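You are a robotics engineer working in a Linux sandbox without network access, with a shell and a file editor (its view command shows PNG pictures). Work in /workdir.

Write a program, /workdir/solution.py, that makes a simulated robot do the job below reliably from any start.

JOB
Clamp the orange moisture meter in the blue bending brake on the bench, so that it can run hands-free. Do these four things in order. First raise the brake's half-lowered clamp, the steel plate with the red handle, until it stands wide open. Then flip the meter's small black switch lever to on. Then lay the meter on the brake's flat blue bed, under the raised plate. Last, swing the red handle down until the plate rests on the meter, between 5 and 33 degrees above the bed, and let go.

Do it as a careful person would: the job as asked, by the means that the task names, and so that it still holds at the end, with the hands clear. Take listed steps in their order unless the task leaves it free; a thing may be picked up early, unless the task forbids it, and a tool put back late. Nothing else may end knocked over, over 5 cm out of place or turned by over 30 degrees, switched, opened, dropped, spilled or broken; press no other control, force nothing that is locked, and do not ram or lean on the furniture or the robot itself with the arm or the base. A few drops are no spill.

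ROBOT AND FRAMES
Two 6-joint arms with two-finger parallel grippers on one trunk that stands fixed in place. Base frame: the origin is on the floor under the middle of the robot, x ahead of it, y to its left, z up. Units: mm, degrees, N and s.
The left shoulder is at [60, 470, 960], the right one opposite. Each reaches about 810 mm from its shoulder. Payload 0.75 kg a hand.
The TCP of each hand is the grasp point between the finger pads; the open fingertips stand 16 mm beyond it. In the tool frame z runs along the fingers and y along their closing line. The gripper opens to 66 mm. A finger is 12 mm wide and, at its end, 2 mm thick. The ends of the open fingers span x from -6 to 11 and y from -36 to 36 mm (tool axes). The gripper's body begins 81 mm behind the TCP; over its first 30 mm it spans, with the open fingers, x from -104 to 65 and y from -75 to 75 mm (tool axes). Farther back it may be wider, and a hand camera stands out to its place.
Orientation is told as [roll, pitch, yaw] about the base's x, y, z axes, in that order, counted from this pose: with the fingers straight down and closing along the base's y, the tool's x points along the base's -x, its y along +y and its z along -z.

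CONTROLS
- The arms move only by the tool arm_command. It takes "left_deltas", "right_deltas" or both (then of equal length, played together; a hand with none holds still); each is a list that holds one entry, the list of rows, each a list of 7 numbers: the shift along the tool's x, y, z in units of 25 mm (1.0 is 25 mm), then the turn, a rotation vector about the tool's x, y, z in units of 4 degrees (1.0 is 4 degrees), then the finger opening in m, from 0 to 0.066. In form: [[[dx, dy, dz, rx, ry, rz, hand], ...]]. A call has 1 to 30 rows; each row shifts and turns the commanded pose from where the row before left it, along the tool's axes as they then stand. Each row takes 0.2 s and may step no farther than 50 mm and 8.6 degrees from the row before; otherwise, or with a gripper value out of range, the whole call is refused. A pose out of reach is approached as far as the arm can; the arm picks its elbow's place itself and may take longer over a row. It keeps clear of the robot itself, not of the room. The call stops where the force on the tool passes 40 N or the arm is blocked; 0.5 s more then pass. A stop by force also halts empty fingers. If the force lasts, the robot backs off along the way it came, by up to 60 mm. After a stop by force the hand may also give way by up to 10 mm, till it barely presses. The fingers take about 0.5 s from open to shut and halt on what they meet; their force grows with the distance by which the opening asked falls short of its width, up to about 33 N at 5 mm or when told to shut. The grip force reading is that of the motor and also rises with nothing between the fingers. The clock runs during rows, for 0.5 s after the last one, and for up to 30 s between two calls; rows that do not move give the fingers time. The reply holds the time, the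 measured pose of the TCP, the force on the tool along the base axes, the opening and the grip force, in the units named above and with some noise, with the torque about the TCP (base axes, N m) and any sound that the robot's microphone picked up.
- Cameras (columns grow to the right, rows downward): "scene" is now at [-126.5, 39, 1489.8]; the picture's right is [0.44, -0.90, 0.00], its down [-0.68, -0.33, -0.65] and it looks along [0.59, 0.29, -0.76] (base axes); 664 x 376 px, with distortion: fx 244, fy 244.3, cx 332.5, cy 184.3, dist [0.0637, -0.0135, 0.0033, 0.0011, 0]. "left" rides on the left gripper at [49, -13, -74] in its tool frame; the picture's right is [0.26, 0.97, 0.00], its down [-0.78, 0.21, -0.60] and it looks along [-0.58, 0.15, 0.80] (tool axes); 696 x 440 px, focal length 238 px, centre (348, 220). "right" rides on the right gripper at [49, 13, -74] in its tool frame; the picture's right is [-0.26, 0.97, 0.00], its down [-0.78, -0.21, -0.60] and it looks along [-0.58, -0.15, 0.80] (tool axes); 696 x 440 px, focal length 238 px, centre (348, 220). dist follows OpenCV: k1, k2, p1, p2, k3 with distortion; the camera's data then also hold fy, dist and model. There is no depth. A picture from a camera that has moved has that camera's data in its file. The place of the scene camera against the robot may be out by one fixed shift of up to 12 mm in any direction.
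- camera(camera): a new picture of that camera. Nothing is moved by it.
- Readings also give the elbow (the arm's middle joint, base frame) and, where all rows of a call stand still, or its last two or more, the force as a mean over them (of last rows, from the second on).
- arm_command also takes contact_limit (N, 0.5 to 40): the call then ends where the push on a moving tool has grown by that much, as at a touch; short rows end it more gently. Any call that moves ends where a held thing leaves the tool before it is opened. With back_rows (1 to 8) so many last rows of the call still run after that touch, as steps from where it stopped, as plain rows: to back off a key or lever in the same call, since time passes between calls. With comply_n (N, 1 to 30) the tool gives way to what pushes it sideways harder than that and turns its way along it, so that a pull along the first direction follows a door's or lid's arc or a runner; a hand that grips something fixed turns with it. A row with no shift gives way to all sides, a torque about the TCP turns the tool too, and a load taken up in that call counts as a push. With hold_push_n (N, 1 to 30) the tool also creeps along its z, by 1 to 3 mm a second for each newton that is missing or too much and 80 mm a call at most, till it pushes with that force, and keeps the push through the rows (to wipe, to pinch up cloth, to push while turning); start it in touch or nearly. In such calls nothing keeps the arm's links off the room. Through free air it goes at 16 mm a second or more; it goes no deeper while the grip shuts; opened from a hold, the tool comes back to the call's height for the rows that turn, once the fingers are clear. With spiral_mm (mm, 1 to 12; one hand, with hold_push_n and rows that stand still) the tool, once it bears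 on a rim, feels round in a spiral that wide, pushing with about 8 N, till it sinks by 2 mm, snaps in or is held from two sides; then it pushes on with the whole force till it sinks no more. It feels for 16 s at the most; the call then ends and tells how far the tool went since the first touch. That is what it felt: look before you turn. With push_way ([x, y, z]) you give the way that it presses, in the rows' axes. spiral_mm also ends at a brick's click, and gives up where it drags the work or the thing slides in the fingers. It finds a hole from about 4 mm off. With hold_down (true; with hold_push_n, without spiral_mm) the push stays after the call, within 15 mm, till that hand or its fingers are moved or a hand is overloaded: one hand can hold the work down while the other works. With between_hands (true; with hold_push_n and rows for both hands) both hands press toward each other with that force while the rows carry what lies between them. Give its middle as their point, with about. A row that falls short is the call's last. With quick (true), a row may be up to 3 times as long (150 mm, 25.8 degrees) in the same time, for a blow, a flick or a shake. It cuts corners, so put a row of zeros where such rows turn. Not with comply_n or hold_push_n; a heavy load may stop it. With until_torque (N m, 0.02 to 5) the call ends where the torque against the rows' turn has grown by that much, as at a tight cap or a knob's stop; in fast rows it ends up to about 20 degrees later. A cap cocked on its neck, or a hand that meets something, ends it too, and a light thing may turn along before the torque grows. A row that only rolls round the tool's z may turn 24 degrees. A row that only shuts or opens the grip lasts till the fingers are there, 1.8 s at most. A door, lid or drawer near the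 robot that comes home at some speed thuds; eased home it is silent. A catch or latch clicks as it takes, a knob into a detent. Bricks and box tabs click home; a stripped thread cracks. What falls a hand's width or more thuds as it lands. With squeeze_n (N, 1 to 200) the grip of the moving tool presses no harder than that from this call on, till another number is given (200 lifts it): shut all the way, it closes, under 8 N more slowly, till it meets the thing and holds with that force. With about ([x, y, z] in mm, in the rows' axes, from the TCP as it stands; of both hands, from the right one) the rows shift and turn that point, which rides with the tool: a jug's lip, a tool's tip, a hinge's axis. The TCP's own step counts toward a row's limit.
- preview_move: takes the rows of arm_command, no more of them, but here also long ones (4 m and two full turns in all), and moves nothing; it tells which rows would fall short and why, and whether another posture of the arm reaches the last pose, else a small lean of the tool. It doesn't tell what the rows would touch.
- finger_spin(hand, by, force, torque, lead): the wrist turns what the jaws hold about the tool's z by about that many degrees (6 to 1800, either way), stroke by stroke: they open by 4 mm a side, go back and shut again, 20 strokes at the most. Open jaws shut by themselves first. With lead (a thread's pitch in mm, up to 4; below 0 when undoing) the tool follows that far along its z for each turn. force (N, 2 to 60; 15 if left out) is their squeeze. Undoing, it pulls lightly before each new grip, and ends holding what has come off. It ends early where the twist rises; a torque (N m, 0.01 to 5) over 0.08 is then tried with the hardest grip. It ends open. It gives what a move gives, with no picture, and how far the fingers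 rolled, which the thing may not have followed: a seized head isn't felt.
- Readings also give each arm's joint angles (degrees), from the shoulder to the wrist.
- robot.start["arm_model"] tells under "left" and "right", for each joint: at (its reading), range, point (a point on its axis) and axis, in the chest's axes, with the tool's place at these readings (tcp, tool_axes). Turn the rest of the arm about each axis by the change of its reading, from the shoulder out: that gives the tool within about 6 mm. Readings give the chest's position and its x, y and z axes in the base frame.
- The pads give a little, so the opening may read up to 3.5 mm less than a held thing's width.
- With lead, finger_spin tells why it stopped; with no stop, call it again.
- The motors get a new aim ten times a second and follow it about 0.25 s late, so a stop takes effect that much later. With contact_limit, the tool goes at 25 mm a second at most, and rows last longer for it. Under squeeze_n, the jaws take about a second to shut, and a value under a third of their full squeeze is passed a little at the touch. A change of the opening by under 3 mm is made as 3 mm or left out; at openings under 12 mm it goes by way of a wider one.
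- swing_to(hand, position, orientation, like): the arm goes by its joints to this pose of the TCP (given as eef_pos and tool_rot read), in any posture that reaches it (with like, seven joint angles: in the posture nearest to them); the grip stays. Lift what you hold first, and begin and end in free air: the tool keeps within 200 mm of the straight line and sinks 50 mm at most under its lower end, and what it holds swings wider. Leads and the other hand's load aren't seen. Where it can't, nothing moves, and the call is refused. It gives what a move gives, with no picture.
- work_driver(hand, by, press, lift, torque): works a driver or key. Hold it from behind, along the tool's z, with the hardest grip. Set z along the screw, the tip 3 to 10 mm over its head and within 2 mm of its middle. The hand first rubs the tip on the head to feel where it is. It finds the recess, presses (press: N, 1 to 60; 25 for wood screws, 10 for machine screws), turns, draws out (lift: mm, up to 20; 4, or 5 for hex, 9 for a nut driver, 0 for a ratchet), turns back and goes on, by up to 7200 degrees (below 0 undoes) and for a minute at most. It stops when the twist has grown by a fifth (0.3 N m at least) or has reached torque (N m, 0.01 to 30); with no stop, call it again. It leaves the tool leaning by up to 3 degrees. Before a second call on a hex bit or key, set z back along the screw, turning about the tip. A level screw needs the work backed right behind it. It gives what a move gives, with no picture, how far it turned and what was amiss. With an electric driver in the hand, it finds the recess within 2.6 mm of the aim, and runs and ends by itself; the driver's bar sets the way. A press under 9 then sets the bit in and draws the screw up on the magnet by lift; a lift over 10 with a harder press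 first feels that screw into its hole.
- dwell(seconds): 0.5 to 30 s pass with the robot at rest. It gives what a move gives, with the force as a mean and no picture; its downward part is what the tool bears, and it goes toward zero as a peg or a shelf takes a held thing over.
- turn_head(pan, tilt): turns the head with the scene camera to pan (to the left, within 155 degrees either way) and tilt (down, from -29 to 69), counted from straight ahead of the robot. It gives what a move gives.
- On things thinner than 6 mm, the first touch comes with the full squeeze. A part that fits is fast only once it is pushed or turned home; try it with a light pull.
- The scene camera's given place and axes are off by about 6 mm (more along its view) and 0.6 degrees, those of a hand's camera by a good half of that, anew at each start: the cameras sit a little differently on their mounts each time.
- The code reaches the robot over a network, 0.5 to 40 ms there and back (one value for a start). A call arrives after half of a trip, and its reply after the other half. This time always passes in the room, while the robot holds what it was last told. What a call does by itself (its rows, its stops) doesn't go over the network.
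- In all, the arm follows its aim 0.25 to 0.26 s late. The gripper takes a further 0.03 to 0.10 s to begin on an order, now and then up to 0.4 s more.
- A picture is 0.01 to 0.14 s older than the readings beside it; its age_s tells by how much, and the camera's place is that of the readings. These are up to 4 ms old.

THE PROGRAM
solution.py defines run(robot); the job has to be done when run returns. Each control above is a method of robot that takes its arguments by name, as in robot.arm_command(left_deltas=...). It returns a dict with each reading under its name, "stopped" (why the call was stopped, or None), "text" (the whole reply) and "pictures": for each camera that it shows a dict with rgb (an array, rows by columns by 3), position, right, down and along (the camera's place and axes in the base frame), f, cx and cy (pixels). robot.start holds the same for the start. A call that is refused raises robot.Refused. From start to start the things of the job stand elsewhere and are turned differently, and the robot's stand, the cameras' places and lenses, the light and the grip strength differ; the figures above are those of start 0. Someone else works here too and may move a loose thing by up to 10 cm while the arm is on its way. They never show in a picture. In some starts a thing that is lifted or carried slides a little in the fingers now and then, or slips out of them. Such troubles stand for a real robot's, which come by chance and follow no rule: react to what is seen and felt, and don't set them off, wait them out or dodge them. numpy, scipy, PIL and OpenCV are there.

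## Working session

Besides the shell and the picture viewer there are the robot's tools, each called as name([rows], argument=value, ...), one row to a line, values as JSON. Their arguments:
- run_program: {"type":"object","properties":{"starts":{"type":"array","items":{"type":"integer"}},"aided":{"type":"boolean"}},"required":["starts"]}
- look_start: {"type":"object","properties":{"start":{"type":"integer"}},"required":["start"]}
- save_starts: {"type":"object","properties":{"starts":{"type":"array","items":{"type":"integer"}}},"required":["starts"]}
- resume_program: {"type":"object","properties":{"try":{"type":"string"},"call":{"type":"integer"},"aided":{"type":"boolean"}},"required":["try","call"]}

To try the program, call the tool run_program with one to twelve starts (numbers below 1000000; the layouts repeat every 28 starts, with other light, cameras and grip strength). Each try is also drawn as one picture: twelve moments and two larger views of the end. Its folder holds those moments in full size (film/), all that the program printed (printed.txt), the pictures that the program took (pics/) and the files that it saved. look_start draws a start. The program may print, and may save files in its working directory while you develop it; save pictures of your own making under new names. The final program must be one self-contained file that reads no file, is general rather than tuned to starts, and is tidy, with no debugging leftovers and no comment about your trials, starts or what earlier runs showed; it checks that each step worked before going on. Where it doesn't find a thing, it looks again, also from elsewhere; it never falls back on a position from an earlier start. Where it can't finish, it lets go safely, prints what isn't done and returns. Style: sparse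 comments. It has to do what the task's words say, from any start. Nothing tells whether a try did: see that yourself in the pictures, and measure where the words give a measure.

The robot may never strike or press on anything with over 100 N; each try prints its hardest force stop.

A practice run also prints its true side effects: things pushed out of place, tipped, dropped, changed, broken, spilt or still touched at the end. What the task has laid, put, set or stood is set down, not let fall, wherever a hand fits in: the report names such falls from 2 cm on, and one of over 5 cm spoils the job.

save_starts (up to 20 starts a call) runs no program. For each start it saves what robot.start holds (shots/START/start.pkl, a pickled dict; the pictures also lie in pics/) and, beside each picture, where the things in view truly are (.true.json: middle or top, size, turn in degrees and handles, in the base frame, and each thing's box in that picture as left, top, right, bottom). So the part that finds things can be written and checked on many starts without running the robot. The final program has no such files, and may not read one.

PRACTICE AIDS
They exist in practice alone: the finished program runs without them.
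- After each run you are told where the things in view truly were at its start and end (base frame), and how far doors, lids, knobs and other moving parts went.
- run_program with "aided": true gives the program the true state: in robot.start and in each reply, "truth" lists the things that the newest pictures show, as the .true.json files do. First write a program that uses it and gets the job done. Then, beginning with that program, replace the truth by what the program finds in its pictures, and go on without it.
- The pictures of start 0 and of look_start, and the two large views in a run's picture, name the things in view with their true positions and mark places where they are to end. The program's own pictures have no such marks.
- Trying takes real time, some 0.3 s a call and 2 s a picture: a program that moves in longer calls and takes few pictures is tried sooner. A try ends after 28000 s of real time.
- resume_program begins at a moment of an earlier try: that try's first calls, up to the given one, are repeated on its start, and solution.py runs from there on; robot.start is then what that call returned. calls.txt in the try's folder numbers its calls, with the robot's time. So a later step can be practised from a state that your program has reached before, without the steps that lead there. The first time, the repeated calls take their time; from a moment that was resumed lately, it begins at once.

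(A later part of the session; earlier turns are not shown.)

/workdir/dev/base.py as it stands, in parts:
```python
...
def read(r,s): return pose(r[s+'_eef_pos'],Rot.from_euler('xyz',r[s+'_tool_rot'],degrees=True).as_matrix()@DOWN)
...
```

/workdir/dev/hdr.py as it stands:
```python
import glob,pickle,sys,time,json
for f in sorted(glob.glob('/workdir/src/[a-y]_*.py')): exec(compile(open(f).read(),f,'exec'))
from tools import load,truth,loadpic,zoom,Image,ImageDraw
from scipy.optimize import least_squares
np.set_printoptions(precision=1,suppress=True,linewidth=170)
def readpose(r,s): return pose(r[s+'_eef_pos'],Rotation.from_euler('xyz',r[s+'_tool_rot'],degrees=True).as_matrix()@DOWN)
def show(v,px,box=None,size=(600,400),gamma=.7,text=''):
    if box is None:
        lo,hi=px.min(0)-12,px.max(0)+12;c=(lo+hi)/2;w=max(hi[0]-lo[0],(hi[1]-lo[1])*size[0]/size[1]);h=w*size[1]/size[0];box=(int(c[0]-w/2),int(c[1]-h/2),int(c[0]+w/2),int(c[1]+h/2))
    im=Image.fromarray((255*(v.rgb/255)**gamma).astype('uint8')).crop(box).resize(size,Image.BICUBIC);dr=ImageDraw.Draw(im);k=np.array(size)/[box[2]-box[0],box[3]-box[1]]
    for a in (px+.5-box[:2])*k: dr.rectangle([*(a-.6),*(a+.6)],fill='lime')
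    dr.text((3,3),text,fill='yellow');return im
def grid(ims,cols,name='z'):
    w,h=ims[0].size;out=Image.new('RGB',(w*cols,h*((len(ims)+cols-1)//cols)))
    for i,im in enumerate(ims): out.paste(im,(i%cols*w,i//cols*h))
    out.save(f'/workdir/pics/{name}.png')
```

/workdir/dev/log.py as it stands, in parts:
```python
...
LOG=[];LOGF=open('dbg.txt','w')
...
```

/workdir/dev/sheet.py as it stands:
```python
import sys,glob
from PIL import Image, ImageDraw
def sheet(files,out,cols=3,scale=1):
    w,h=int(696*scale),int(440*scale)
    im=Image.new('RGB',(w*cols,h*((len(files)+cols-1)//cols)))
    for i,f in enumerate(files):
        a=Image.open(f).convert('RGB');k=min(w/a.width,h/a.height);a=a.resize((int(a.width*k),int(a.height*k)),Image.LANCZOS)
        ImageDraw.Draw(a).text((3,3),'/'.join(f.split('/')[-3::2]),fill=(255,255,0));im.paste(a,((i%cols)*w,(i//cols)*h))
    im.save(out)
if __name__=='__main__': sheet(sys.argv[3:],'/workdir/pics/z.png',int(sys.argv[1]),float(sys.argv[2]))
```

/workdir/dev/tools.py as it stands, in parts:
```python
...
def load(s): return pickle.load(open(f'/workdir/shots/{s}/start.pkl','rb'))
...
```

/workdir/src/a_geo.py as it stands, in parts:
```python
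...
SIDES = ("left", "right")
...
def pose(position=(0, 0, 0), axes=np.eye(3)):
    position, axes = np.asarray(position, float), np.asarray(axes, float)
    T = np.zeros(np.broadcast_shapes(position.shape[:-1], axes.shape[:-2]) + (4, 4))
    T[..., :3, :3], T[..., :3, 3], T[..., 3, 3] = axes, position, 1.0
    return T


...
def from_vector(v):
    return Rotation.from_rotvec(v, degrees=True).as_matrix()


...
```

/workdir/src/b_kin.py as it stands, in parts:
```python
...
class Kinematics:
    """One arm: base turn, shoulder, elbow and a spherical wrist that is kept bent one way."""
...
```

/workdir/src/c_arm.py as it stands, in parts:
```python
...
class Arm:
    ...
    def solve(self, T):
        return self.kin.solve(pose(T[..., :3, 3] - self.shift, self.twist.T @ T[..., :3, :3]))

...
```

run_program(starts=[0,3,7], aided=true)

```text
start 0: the program crashed; ended at 37 s after 27 calls; force stops 0; side effects: none; picture: runs/007_start0/film.png
truly, at the start (base frame, mm): flashing brake clamp middle [570.0, 170.0, 1035.0], turned to 35.0 degrees (shut 0.0, open 85.0); moisture meter power switch middle [394.0, -25.0, 904.0], turned to -0.0 degrees (shut 0.0, open 50.0); moisture meter middle [431.0, -8.0, 874.0], turned -66.0 degrees; flashing brake bed top [570.0, 105.0, 960.0], turned 0.0 degrees; emergency light cord middle [565.0, 413.0, 1117.0]; anchors tilt bin middle [487.0, 267.0, 1321.0], turned to -0.0 degrees (shut 0.0, open 42.0); duct fan wheel middle [577.0, 620.0, 960.0], turned to -0.0 degrees (shut 0.0, open 360.0); barb tees tilt bin middle [612.0, 267.0, 1321.0], turned to -0.0 degrees (shut 0.0, open 42.0)
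truly, at the end (base frame, mm): flashing brake clamp middle [570.0, 170.0, 1035.0], turned to 35.0 degrees (shut 0.0, open 85.0); moisture meter power switch middle [396.0, -22.0, 904.0], turned to -0.0 degrees (shut 0.0, open 50.0); moisture meter middle [433.0, -6.0, 874.0], turned -66.0 degrees; flashing brake bed top [570.0, 105.0, 960.0], turned 0.0 degrees; flashing brake apron lever middle [633.0, 56.0, 957.0], turned to -0.0 degrees (shut 0.0, open 92.0); emergency light cord middle [565.0, 413.0, 1117.0]; anchors tilt bin middle [487.0, 267.0, 1321.0], turned to -0.0 degrees (shut 0.0, open 42.0); duct fan wheel middle [577.0, 620.0, 960.0], turned to -0.0 degrees (shut 0.0, open 360.0); barb tees tilt bin middle [612.0, 267.0, 1321.0], turned to -0.0 degrees (shut 0.0, open 42.0)
truly, parts that move: flashing brake clamp turns from 0 (shut) to 85 (open) degrees: 35 at the start, 35 to 35 on the way, 35 at the end; moisture meter power switch turns from 0 (shut) to 50 (open) degrees: -0 at the start, -0 to -0 on the way, -0 at the end; anchors tilt bin turns from 0 (shut) to 42 (open) degrees: -0 at the start, -0 to -0 on the way, -0 at the end; duct fan wheel turns from 0 (shut) to 360 (open) degrees: -0 at the start, -0 to -0 on the way, -0 at the end; barb tees tilt bin turns from 0 (shut) to 42 (open) degrees: -0 at the start, -0 to -0 on the way, -0 at the end; flashing brake apron lever turns from 0 (shut) to 92 (open) degrees: -0 at the start, -0 to -0 on the way, -0 at the end
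Traceback (most recent call last):
  File "solution.py", line 804, in run
    try: X(robot).go()
         ~~~~~~~~~~~^^
  File "solution.py", line 837, in go
    R.straight(shifted(R.pose,[0,0,50]));R.set_grip(66);s.look(R,(3,1),msp=(15,15,.5,8))
    ~~~~~~~~~~^^^^^^^^^^^^^^^^^^^^^^^^^^
  File "solution.py", line 354, in straight
    raise Trouble(f"the {self.side} arm can't reach")
<run_path>.Trouble: the right arm can't reach

start 3: the program ran to its end; ended at 33 s after 30 calls; force stops 0; side effects: none; picture: runs/007_start3/film.png
truly, at the start (base frame, mm): flashing brake clamp middle [570.0, 170.0, 1035.0], turned to 35.0 degrees (shut 0.0, open 85.0); moisture meter power switch middle [340.0, 3.0, 904.0], turned to -0.0 degrees (shut 0.0, open 50.0); moisture meter middle [380.0, 2.0, 874.0], turned -91.0 degrees; flashing brake bed top [570.0, 105.0, 960.0], turned 0.0 degrees; emergency light cord middle [565.0, 413.0, 1117.0]; anchors tilt bin middle [487.0, 267.0, 1321.0], turned to -0.0 degrees (shut 0.0, open 42.0); duct fan wheel middle [577.0, 620.0, 960.0], turned to -0.0 degrees (shut 0.0, open 360.0); barb tees tilt bin middle [612.0, 267.0, 1321.0], turned to -0.0 degrees (shut 0.0, open 42.0)
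truly, at the end (base frame, mm): flashing brake clamp middle [570.0, 170.0, 1035.0], turned to 35.0 degrees (shut 0.0, open 85.0); moisture meter power switch middle [382.0, 4.0, 904.0], turned to 0.0 degrees (shut 0.0, open 50.0); moisture meter middle [423.0, 4.0, 874.0], turned -90.0 degrees; flashing brake bed top [570.0, 105.0, 960.0], turned 0.0 degrees; flashing brake apron lever middle [633.0, 56.0, 957.0], turned to -0.0 degrees (shut 0.0, open 92.0); emergency light cord middle [565.0, 413.0, 1117.0]; anchors tilt bin middle [487.0, 267.0, 1321.0], turned to -0.0 degrees (shut 0.0, open 42.0); duct fan wheel middle [577.0, 620.0, 960.0], turned to -0.0 degrees (shut 0.0, open 360.0); barb tees tilt bin middle [612.0, 267.0, 1321.0], turned to -0.0 degrees (shut 0.0, open 42.0)
truly, parts that move: flashing brake clamp turns from 0 (shut) to 85 (open) degrees: 35 at the start, 35 to 35 on the way, 35 at the end; moisture meter power switch turns from 0 (shut) to 50 (open) degrees: -0 at the start, -0 to -0 on the way, 0 at the end; anchors tilt bin turns from 0 (shut) to 42 (open) degrees: -0 at the start, -0 to -0 on the way, -0 at the end; duct fan wheel turns from 0 (shut) to 360 (open) degrees: -0 at the start, -0 to -0 on the way, -0 at the end; barb tees tilt bin turns from 0 (shut) to 42 (open) degrees: -0 at the start, -0 to -0 on the way, -0 at the end; flashing brake apron lever turns from 0 (shut) to 92 (open) degrees: -0 at the start, -0 to -0 on the way, -0 at the end

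start 7: the program crashed; ended at 38 s after 30 calls; force stops 0; side effects: meter switch is still touched; picture: runs/007_start7/film.png
truly, at the start (base frame, mm): flashing brake clamp middle [620.0, 170.0, 1035.0], turned to 35.0 degrees (shut 0.0, open 85.0); moisture meter power switch middle [383.0, -28.0, 904.0], turned to -0.0 degrees (shut 0.0, open 50.0); moisture meter middle [422.0, -16.0, 874.0], turned -74.0 degrees; flashing brake bed top [620.0, 105.0, 960.0], turned 0.0 degrees; emergency light cord middle [615.0, 413.0, 1117.0]; anchors tilt bin middle [538.0, 267.0, 1321.0], turned to -0.0 degrees (shut 0.0, open 42.0); duct fan wheel middle [627.0, 620.0, 960.0], turned to -0.0 degrees (shut 0.0, open 360.0); barb tees tilt bin middle [663.0, 267.0, 1321.0], turned to -0.0 degrees (shut 0.0, open 42.0)
truly, at the end (base frame, mm): flashing brake clamp middle [620.0, 170.0, 1035.0], turned to 35.0 degrees (shut 0.0, open 85.0); moisture meter power switch middle [414.0, -16.0, 904.0], turned to -0.0 degrees (shut 0.0, open 50.0); moisture meter middle [454.0, -5.0, 874.0], turned -75.0 degrees; flashing brake bed top [620.0, 105.0, 960.0], turned 0.0 degrees; flashing brake apron lever middle [683.0, 56.0, 957.0], turned to -0.0 degrees (shut 0.0, open 92.0); emergency light cord middle [615.0, 413.0, 1117.0]; anchors tilt bin middle [538.0, 267.0, 1321.0], turned to -0.0 degrees (shut 0.0, open 42.0); duct fan wheel middle [627.0, 620.0, 960.0], turned to -0.0 degrees (shut 0.0, open 360.0); barb tees tilt bin middle [663.0, 267.0, 1321.0], turned to -0.0 degrees (shut 0.0, open 42.0)
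truly, parts that move: flashing brake clamp turns from 0 (shut) to 85 (open) degrees: 35 at the start, 35 to 35 on the way, 35 at the end; moisture meter power switch turns from 0 (shut) to 50 (open) degrees: -0 at the start, -0 to -0 on the way, -0 at the end; anchors tilt bin turns from 0 (shut) to 42 (open) degrees: -0 at the start, -0 to -0 on the way, -0 at the end; duct fan wheel turns from 0 (shut) to 360 (open) degrees: -0 at the start, -0 to -0 on the way, -0 at the end; barb tees tilt bin turns from 0 (shut) to 42 (open) degrees: -0 at the start, -0 to -0 on the way, -0 at the end; flashing brake apron lever turns from 0 (shut) to 92 (open) degrees: -0 at the start, -0 to -0 on the way, -0 at the end
Traceback (most recent call last):
  File "solution.py", line 804, in run
    try: X(robot).go()
         ~~~~~~~~~~~^^
  File "solution.py", line 837, in go
    R.straight(shifted(R.pose,[0,0,50]));R.set_grip(66);s.look(R,(3,1),msp=(15,15,.5,8))
    ~~~~~~~~~~^^^^^^^^^^^^^^^^^^^^^^^^^^
  File "solution.py", line 354, in straight
    raise Trouble(f"the {self.side} arm can't reach")
<run_path>.Trouble: the right arm can't reach
```

```bash
cd /workdir; cat runs/007_start3/dbg.txt | cut -c1-220; head -12 runs/007_start0/dbg.txt | cut -c1-220; python3 dev/sheet.py 3 0.9 runs/007_start3/fit_*.jpg runs/007_start0/fit_*.jpg runs/007_start7/fit_003*.jpg
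```

```text
0 [565.8 227.  860.3] 35.624921500870656 [371.2  -5.9 860.3] [np.float64(0.9673311180034725), np.float64(0.9313605435315379)]
0 best [16.8 26.  26.  26. ]
0 route 75 23.75284491015178 65.98403930664062 [151.1  66. ]
1   r n 26 t 7.7 at [311.5  -5.5 992.6] F [-10.7 -20.7  -5.8] o 66.0 0.0 
1 err 1.8885818881570684 0.3620470385897658
2 look [-5.4 -8.3  4.  -0.6  0.6  1.5 35.6 -0.6 -1.8 -0.1 -0.1] {'brake': (131, 0.79), 'clamp': (0, 0.0), 'meter': (122, 0.79)} corr [-5.4 -8.3  4. ] [-0.6  0.6  1.5]
2    true sw -0.0 [380.0, 2.0, 874.0] -91.0 0
3   r n 5 t 9.4 at [316.   -6.7 952.6] F [0.7 3.1 6.9] o 66.0 0.0 
4   r n 1 t 10.1 at [311.5  -6.1 946.3] F [12.3 20.3  3.2] o 66.0 0.0 
5   r n 1 t 10.8 at [314.4  -8.6 950.8] F [ 3.9  8.6 -3.9] o 66.0 0.0 
6   r n 1 t 11.5 at [313.3  -6.7 954. ] F [ 0.3  0.2 -8.1] o 66.0 0.0 
7 look [-1.3 -0.4 -0.9  0.2 -0.1 -0.1 35.6 -0.4 -0.1  0.1  0. ] {'brake': (83, 0.82), 'clamp': (0, 0.0), 'meter': (144, 0.76)} corr [-6.7 -8.7  3.2] [-0.4  0.5  1.3]
7    true sw -0.0 [380.0, 2.0, 874.0] -91.0 0
8   r n 5 t 13.5 at [312.5  -7.2 954.3] F [ 3.9  6.5 -5.7] o 0.0 26.1 
9   r n 4 t 14.8 at [312.9  -6.7 932. ] F [1.6 4.6 5.5] o 0.0 25.9 
10   r n 1 t 15.6 at [313.   -7.7 924.4] F [0.9 3.2 4.8] o 0.0 26.0 
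11   r n 1 t 16.5 at [311.3  -6.9 922.6] F [ -3.9 -10.1   0.8] o 0.0 25.7 
12   r n 3 t 17.6 at [318.6  -7.3 923.6] F [-11.3 -18.4  -1.3] o 0.0 25.8 
13 6 [  0.2 -51.6  63.3]
13    true sw 0.0 [382.0, 2.0, 874.0] -91.0 0
14   r n 4 t 18.9 at [325.8  -7.5 924.7] F [-13.3 -20.8  -3.5] o 0.0 26.0 
15 12 [  0.3 -44.4  64.4]
15    true sw 0.0 [388.0, 2.0, 874.0] -91.0 0
16   r n 4 t 20.2 at [331.5  -7.1 925.2] F [-13.4 -20.4  -2.7] o 0.0 25.5 
17 18 [ -0.2 -38.7  64.9]
17    true sw 0.0 [393.0, 2.0, 874.0] -91.0 0
18   r n 4 t 21.6 at [337.7  -7.7 925.6] F [-13.9 -20.9  -3.3] o 0.0 25.7 
19 24 [  0.3 -32.5  65.3]
19    true sw 0.0 [399.0, 2.0, 874.0] -90.0 0
20   r n 5 t 23.1 at [342.9  -6.8 925.8] F [-15.2 -21.8  -3. ] o 0.0 25.8 
21 30 [ -0.7 -27.3  65.5]
21    true sw 0.0 [405.0, 3.0, 874.0] -90.0 0
22   r n 5 t 24.6 at [348.9  -7.  926. ] F [-16.  -21.8  -3.1] o 0.0 25.8 
23 36 [ -0.6 -21.3  65.7]
23    true sw 0.0 [411.0, 3.0, 874.0] -90.0 0
24   r n 4 t 26.0 at [355.1  -6.1 925.9] F [-15.5 -22.1  -2.6] o 0.0 25.8 
25 42 [ -1.5 -15.1  65.6]
25    true sw 0.0 [417.0, 4.0, 874.0] -90.0 0
26   r n 5 t 27.5 at [361.3  -6.1 925.9] F [-16.8 -22.7  -2.1] o 0.0 25.8 
27 48 [-1.6 -8.9 65.6]
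27    true sw 0.0 [423.0, 4.0, 874.0] -90.0 0
28   r n 11 t 30.2 at [364.4  -5.2 977.2] F [-13.6 -20.3  -4.8] o 0.0 25.7 
29   r n 5 t 33.0 at [364.3  -5.  972.6] F [ 8.9 15.2  4.3] o 65.6 0.0 
30 look [ 1.3  0.1  0.1  0.2  0.2  0.3 35.6 -2.5  1.8 -0.3  1.6] {'brake': (136, 0.78), 'clamp': (0, 0.0), 'meter': (172, 0.32)} corr [-5.4 -8.6  3.2] [-0.2  0.6  1.6]
30    true sw 0.0 [423.0, 4.0, 874.0] -90.0 0
0 [565.5 239.4 861.4] 34.71670295037289 [419.6  -6.9 861.4] [np.float64(0.9410871670126096), np.float64(0.88867324772409)]
0 best [24.4 24.4 24.4 19.7]
0 route 77 21.534046334470744 59.5 [151.   59.5]
1   r n 26 t 7.8 at [366.5 -29.3 994.2] F [-14.7 -22.7  -7.4] o 65.9 0.1 
1 err 1.6452584820098517 0.42431301947263905
2 look [-7.7  6.8  5.6 -0.6  0.2  0.1 34.7  3.1 -5.8 -0.   0.5] {'brake': (34, 0.64), 'clamp': (0, 0.0), 'meter': (142, 0.76)} corr [-7.7  6.8  5.6] [-0.6  0.2  0.1]
2    true sw -0.0 [431.0, -8.0, 874.0] -66.0 0
3   r n 11 t 10.7 at [372.6 -37.7 945.3] F [17.6 24.7  3.2] o 65.9 0.1 
4   r n 2 t 11.6 at [369.4 -36.7 954.9] F [12.7 15.3 -0.4] o 65.9 0.1 
5 look [ 0.7 -1.4 -0.5  1.3  0.  -0.1 34.7 -1.2  2.4  0.  -0.6] {'brake': (0, 0.0), 'clamp': (0, 0.0), 'meter': (143, 0.74)} corr [-7.   5.4  5.1] [ 0.7  0.2 -0.1]
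5    true sw -0.0 [431.0, -8.0, 874.0] -66.0 0
6   r n 5 t 13.7 at [369.4 -38.4 955.2] F [15.6 22.   3. ] o 0.0 26.1 Traceback (most recent call last):
  File "/workdir/dev/sheet.py", line 10, in <module>
    if __name__=='__main__': sheet(sys.argv[3:],'/workdir/pics/z.png',int(sys.argv[1]),float(sys.argv[2]))
                             ~~~~~^^^^^^^^^^^^^^^^^^^^^^^^^^^^^^^^^^^^^^^^^^^^^^^^^^^^^^^^^^^^^^^^^^^^^^^^
  File "/workdir/dev/sheet.py", line 7, in sheet
    a=Image.open(f).convert('RGB');k=min(w/a.width,h/a.height);a=a.resize((int(a.width*k),int(a.height*k)),Image.LANCZOS)
      ~~~~~~~~~~^^^
    fp = builtins.open(filename, "rb")
FileNotFoundError: [Errno 2] No such file or directory: 'runs/007_start7/fit_003*.jpg'
```

View /workdir/pics/z.png

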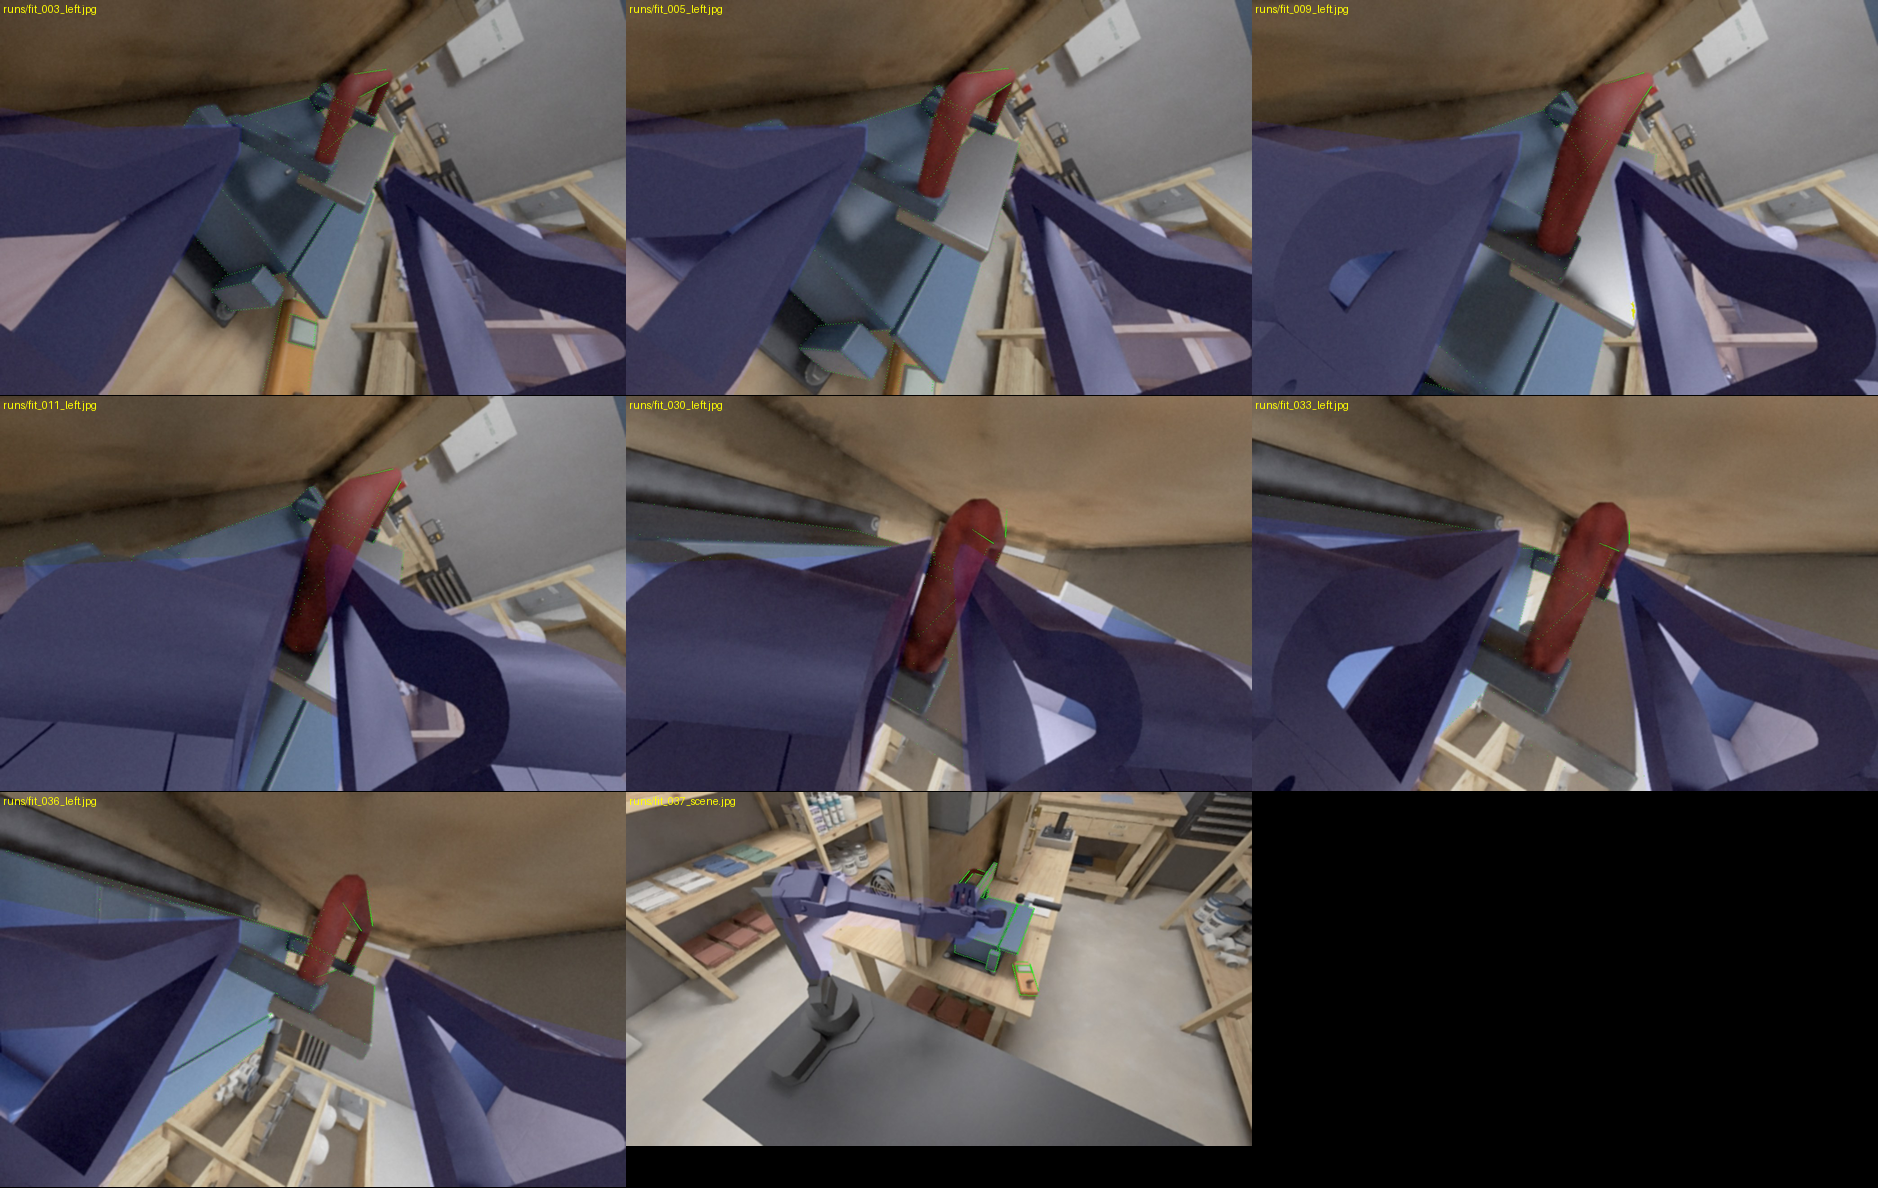

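```bash
cd /workdir/dev; cat > jl.py <<'EOF'
exec(open('hdr.py').read())
np.set_printoptions(precision=2,suppress=True,linewidth=200)
def joints(run,st):
    d=load(st);LOG=pickle.load(open(f'../runs/{run}/log.pkl','rb'));K={s:Kinematics(d,s) for s in SIDES};C={s:readpose(d,s) for s in SIDES};out=[]
    for i,(n,kw,r) in enumerate(LOG):
        if n!='arm_command': continue
        s='left' if 'left_deltas' in kw else 'right';A=[K[s].solve(C[s])[0]]
        for row in kw[s+'_deltas'][0]: C[s]=C[s]@pose(np.array(row[:3])*25,from_vector(np.array(row[3:6])*4));A.append(K[s].solve(C[s])[0])
        q=np.delete(r[s+'_joint angles'],2)
        if r['stopped']: C[s]=readpose(r,s)
        out.append((i+1,s,np.array(A),q,r))
    return out
if __name__=='__main__':
  for i,s,A,q,r in joints(sys.argv[1],int(sys.argv[2])): print(i,s[0],len(A)-1,r['time_s'],'q',q.round(1),'last',A[-1]-A[-2],'lag',q-A[-1])
EOF
python3 jl.py 007_start3 3; python3 jl.py 007_start0 0 | head -8
```

```text
1 r 26 7.7 q [61.7 37.6 46.5 -0.4 96.  62.4] last [ 2.36  2.2  -1.73  0.   -0.48  2.39] lag [ 0.16 -0.31  1.13 -0.7   0.27 -0.  ]
3 r 5 9.4 q [61.1 39.5 51.6 -0.2 88.2 63.5] last [-0.07  0.44  1.1   0.03 -1.71  0.29] lag [ 0.32  0.29 -0.54 -0.66  0.62 -0.23]
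4 r 1 10.1 q [61.5 39.5 52.8 -0.1 87.5 63.9] last [ 0.72 -1.89  0.88 -0.03 -0.35  0.23] lag [ 0.01  2.18 -0.23 -0.53  0.27 -0.06]
5 r 1 10.8 q [61.3 39.1 52.6 -0.6 87.9 63.7] last [-0.56 -0.59 -1.13 -0.73  0.85 -0.67] lag [ 0.37  2.37  0.7  -0.29 -0.18  0.42]
6 r 1 11.5 q [61.3 39.  52.1  0.  88.1 63.7] last [ 0.08 -0.19 -0.13  0.97 -0.05  0.03] lag [ 0.3   2.46  0.33 -0.66  0.07  0.39]
8 r 5 13.5 q [61.2 38.9 52.   0.  88.1 63.6] last [0. 0. 0. 0. 0. 0.] lag [ 0.2   2.36  0.23 -0.66  0.07  0.29]
9 r 4 14.8 q [61.4 38.9 56.4 -0.5 83.2 63.5] last [ 0.03  0.34  1.05 -0.05 -1.26 -0.05] lag [-0.05  0.25 -0.48 -0.32  0.56  0.37]
10 r 1 15.6 q [61.1 39.4 57.   0.  82.6 63.2] last [-0.53  0.92  0.    0.86  0.01  0.02] lag [ 0.17 -0.17  0.12 -0.68 -0.04  0.05]
11 r 1 16.5 q [61.6 40.2 55.8 -0.6 83.9 64.1] last [ 0.65  0.42 -1.4  -0.84  1.11  0.82] lag [ 0.03  0.21  0.32 -0.44  0.15  0.12]
12 r 3 17.6 q [60.6 40.6 55.   0.2 83.9 62.6] last [-0.28  0.12 -0.25  0.12 -0.53 -0.38] lag [ 0.32  0.23  0.27 -0.61  0.74  0.27]
14 r 4 18.9 q [60.  41.2 53.6  0.  84.3 61.9] last [-0.1   0.19 -0.34 -0.11  0.14 -0.05] lag [ 0.28  0.04  0.3  -0.21  0.01  0.13]
16 r 4 20.2 q [59.5 42.1 52.   0.1 85.1 61.4] last [-0.09  0.25 -0.37 -0.06  0.2  -0.02] lag [ 0.33  0.12  0.2  -0.12  0.13  0.18]
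18 r 4 21.6 q [58.9 42.8 50.6  0.1 85.8 60.8] last [-0.1   0.24 -0.36 -0.08  0.18 -0.03] lag [ 0.27 -0.05  0.39 -0.12  0.12  0.13]
20 r 5 23.1 q [58.4 43.9 48.6  0.1 86.6 60.4] last [-0.07  0.23 -0.34 -0.06  0.16 -0.01] lag [ 0.31  0.14  0.07 -0.13  0.16  0.28]
22 r 5 24.6 q [57.9 44.9 46.6  0.1 87.6 59.8] last [-0.08  0.2  -0.3  -0.06  0.16 -0.04] lag [ 0.35  0.17 -0.15 -0.13  0.34  0.21]
24 r 4 26.0 q [57.4 46.  44.6  0.1 88.5 59.3] last [-0.1   0.26 -0.35 -0.07  0.17 -0.03] lag [ 0.38  0.24 -0.25 -0.14  0.37  0.25]
26 r 5 27.5 q [56.9 47.3 42.1  0.1 89.7 58.8] last [-0.09  0.21 -0.29 -0.06  0.14 -0.03] lag [ 0.4   0.45 -0.7  -0.15  0.62  0.27]
28 r 11 30.2 q [ 56.7  52.6  22.2   0.  104.5  58.4] last [ 0.    0.39 -1.35  0.    0.96  0.5 ] lag [ 0.29  2.66 -4.65 -0.51  2.86 -0.36]
29 r 5 33.0 q [ 56.7  52.6  23.1   0.  103.9  58.4] last [0. 0. 0. 0. 0. 0.] lag [ 0.29  2.66 -3.75 -0.51  2.26 -0.36]
1 r 26 7.8 q [ 55.3  40.4  41.1  -0.4  98.4 120.8] last [ 2.12  2.29 -1.91  0.   -0.4   4.65] lag [-0.01  0.18  0.3  -0.61  0.47 -0.09]
3 r 11 10.7 q [ 53.   38.8  54.5   0.2  87.1 118.1] last [-0.24 -0.16  1.26  0.07 -1.15 -0.29] lag [ 0.23  2.83 -1.05 -0.65  0.65  0.1 ]
4 r 2 11.6 q [ 53.2  37.5  55.    0.4  87.  118.9] last [ 0.1  -0.65  0.23  0.02 -0.07  0.15] lag [-0.21  2.83 -1.01 -0.48  0.69  0.09]
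6 r 5 13.7 q [ 53.2  37.2  55.3   0.5  86.8 118.9] last [0. 0. 0. 0. 0. 0.] lag [-0.21  2.53 -0.71 -0.38  0.49  0.09]
7 r 3 14.8 q [ 54.   38.2  57.2  -1.   83.7 119.7] last [ 0.22  0.86  0.42 -0.32 -0.91  0.26] lag [-0.15  0.11 -0.66 -0.33  0.43  0.1 ]
8 r 2 15.7 q [ 54.1  40.   56.3  -0.3  84.3 119.7] last [-0.03  0.71 -0.18  0.23  0.13 -0.  ] lag [-0.    0.48 -0.39 -0.68  0.27  0.11]
9 r 1 16.4 q [ 53.7  40.   56.5  -0.6  84.1 119.7] last [-0.59 -1.68  1.35 -0.85 -0.85 -0.01] lag [ 0.18  2.16 -1.53 -0.13  0.92  0.12]
10 r 1 17.1 q [ 54.   40.   56.9  -0.7  84.  119.7] last [ 0.69 -0.38  0.34  0.05 -0.15 -0.01] lag [-0.21  2.54 -1.48 -0.28  0.97  0.13]
```

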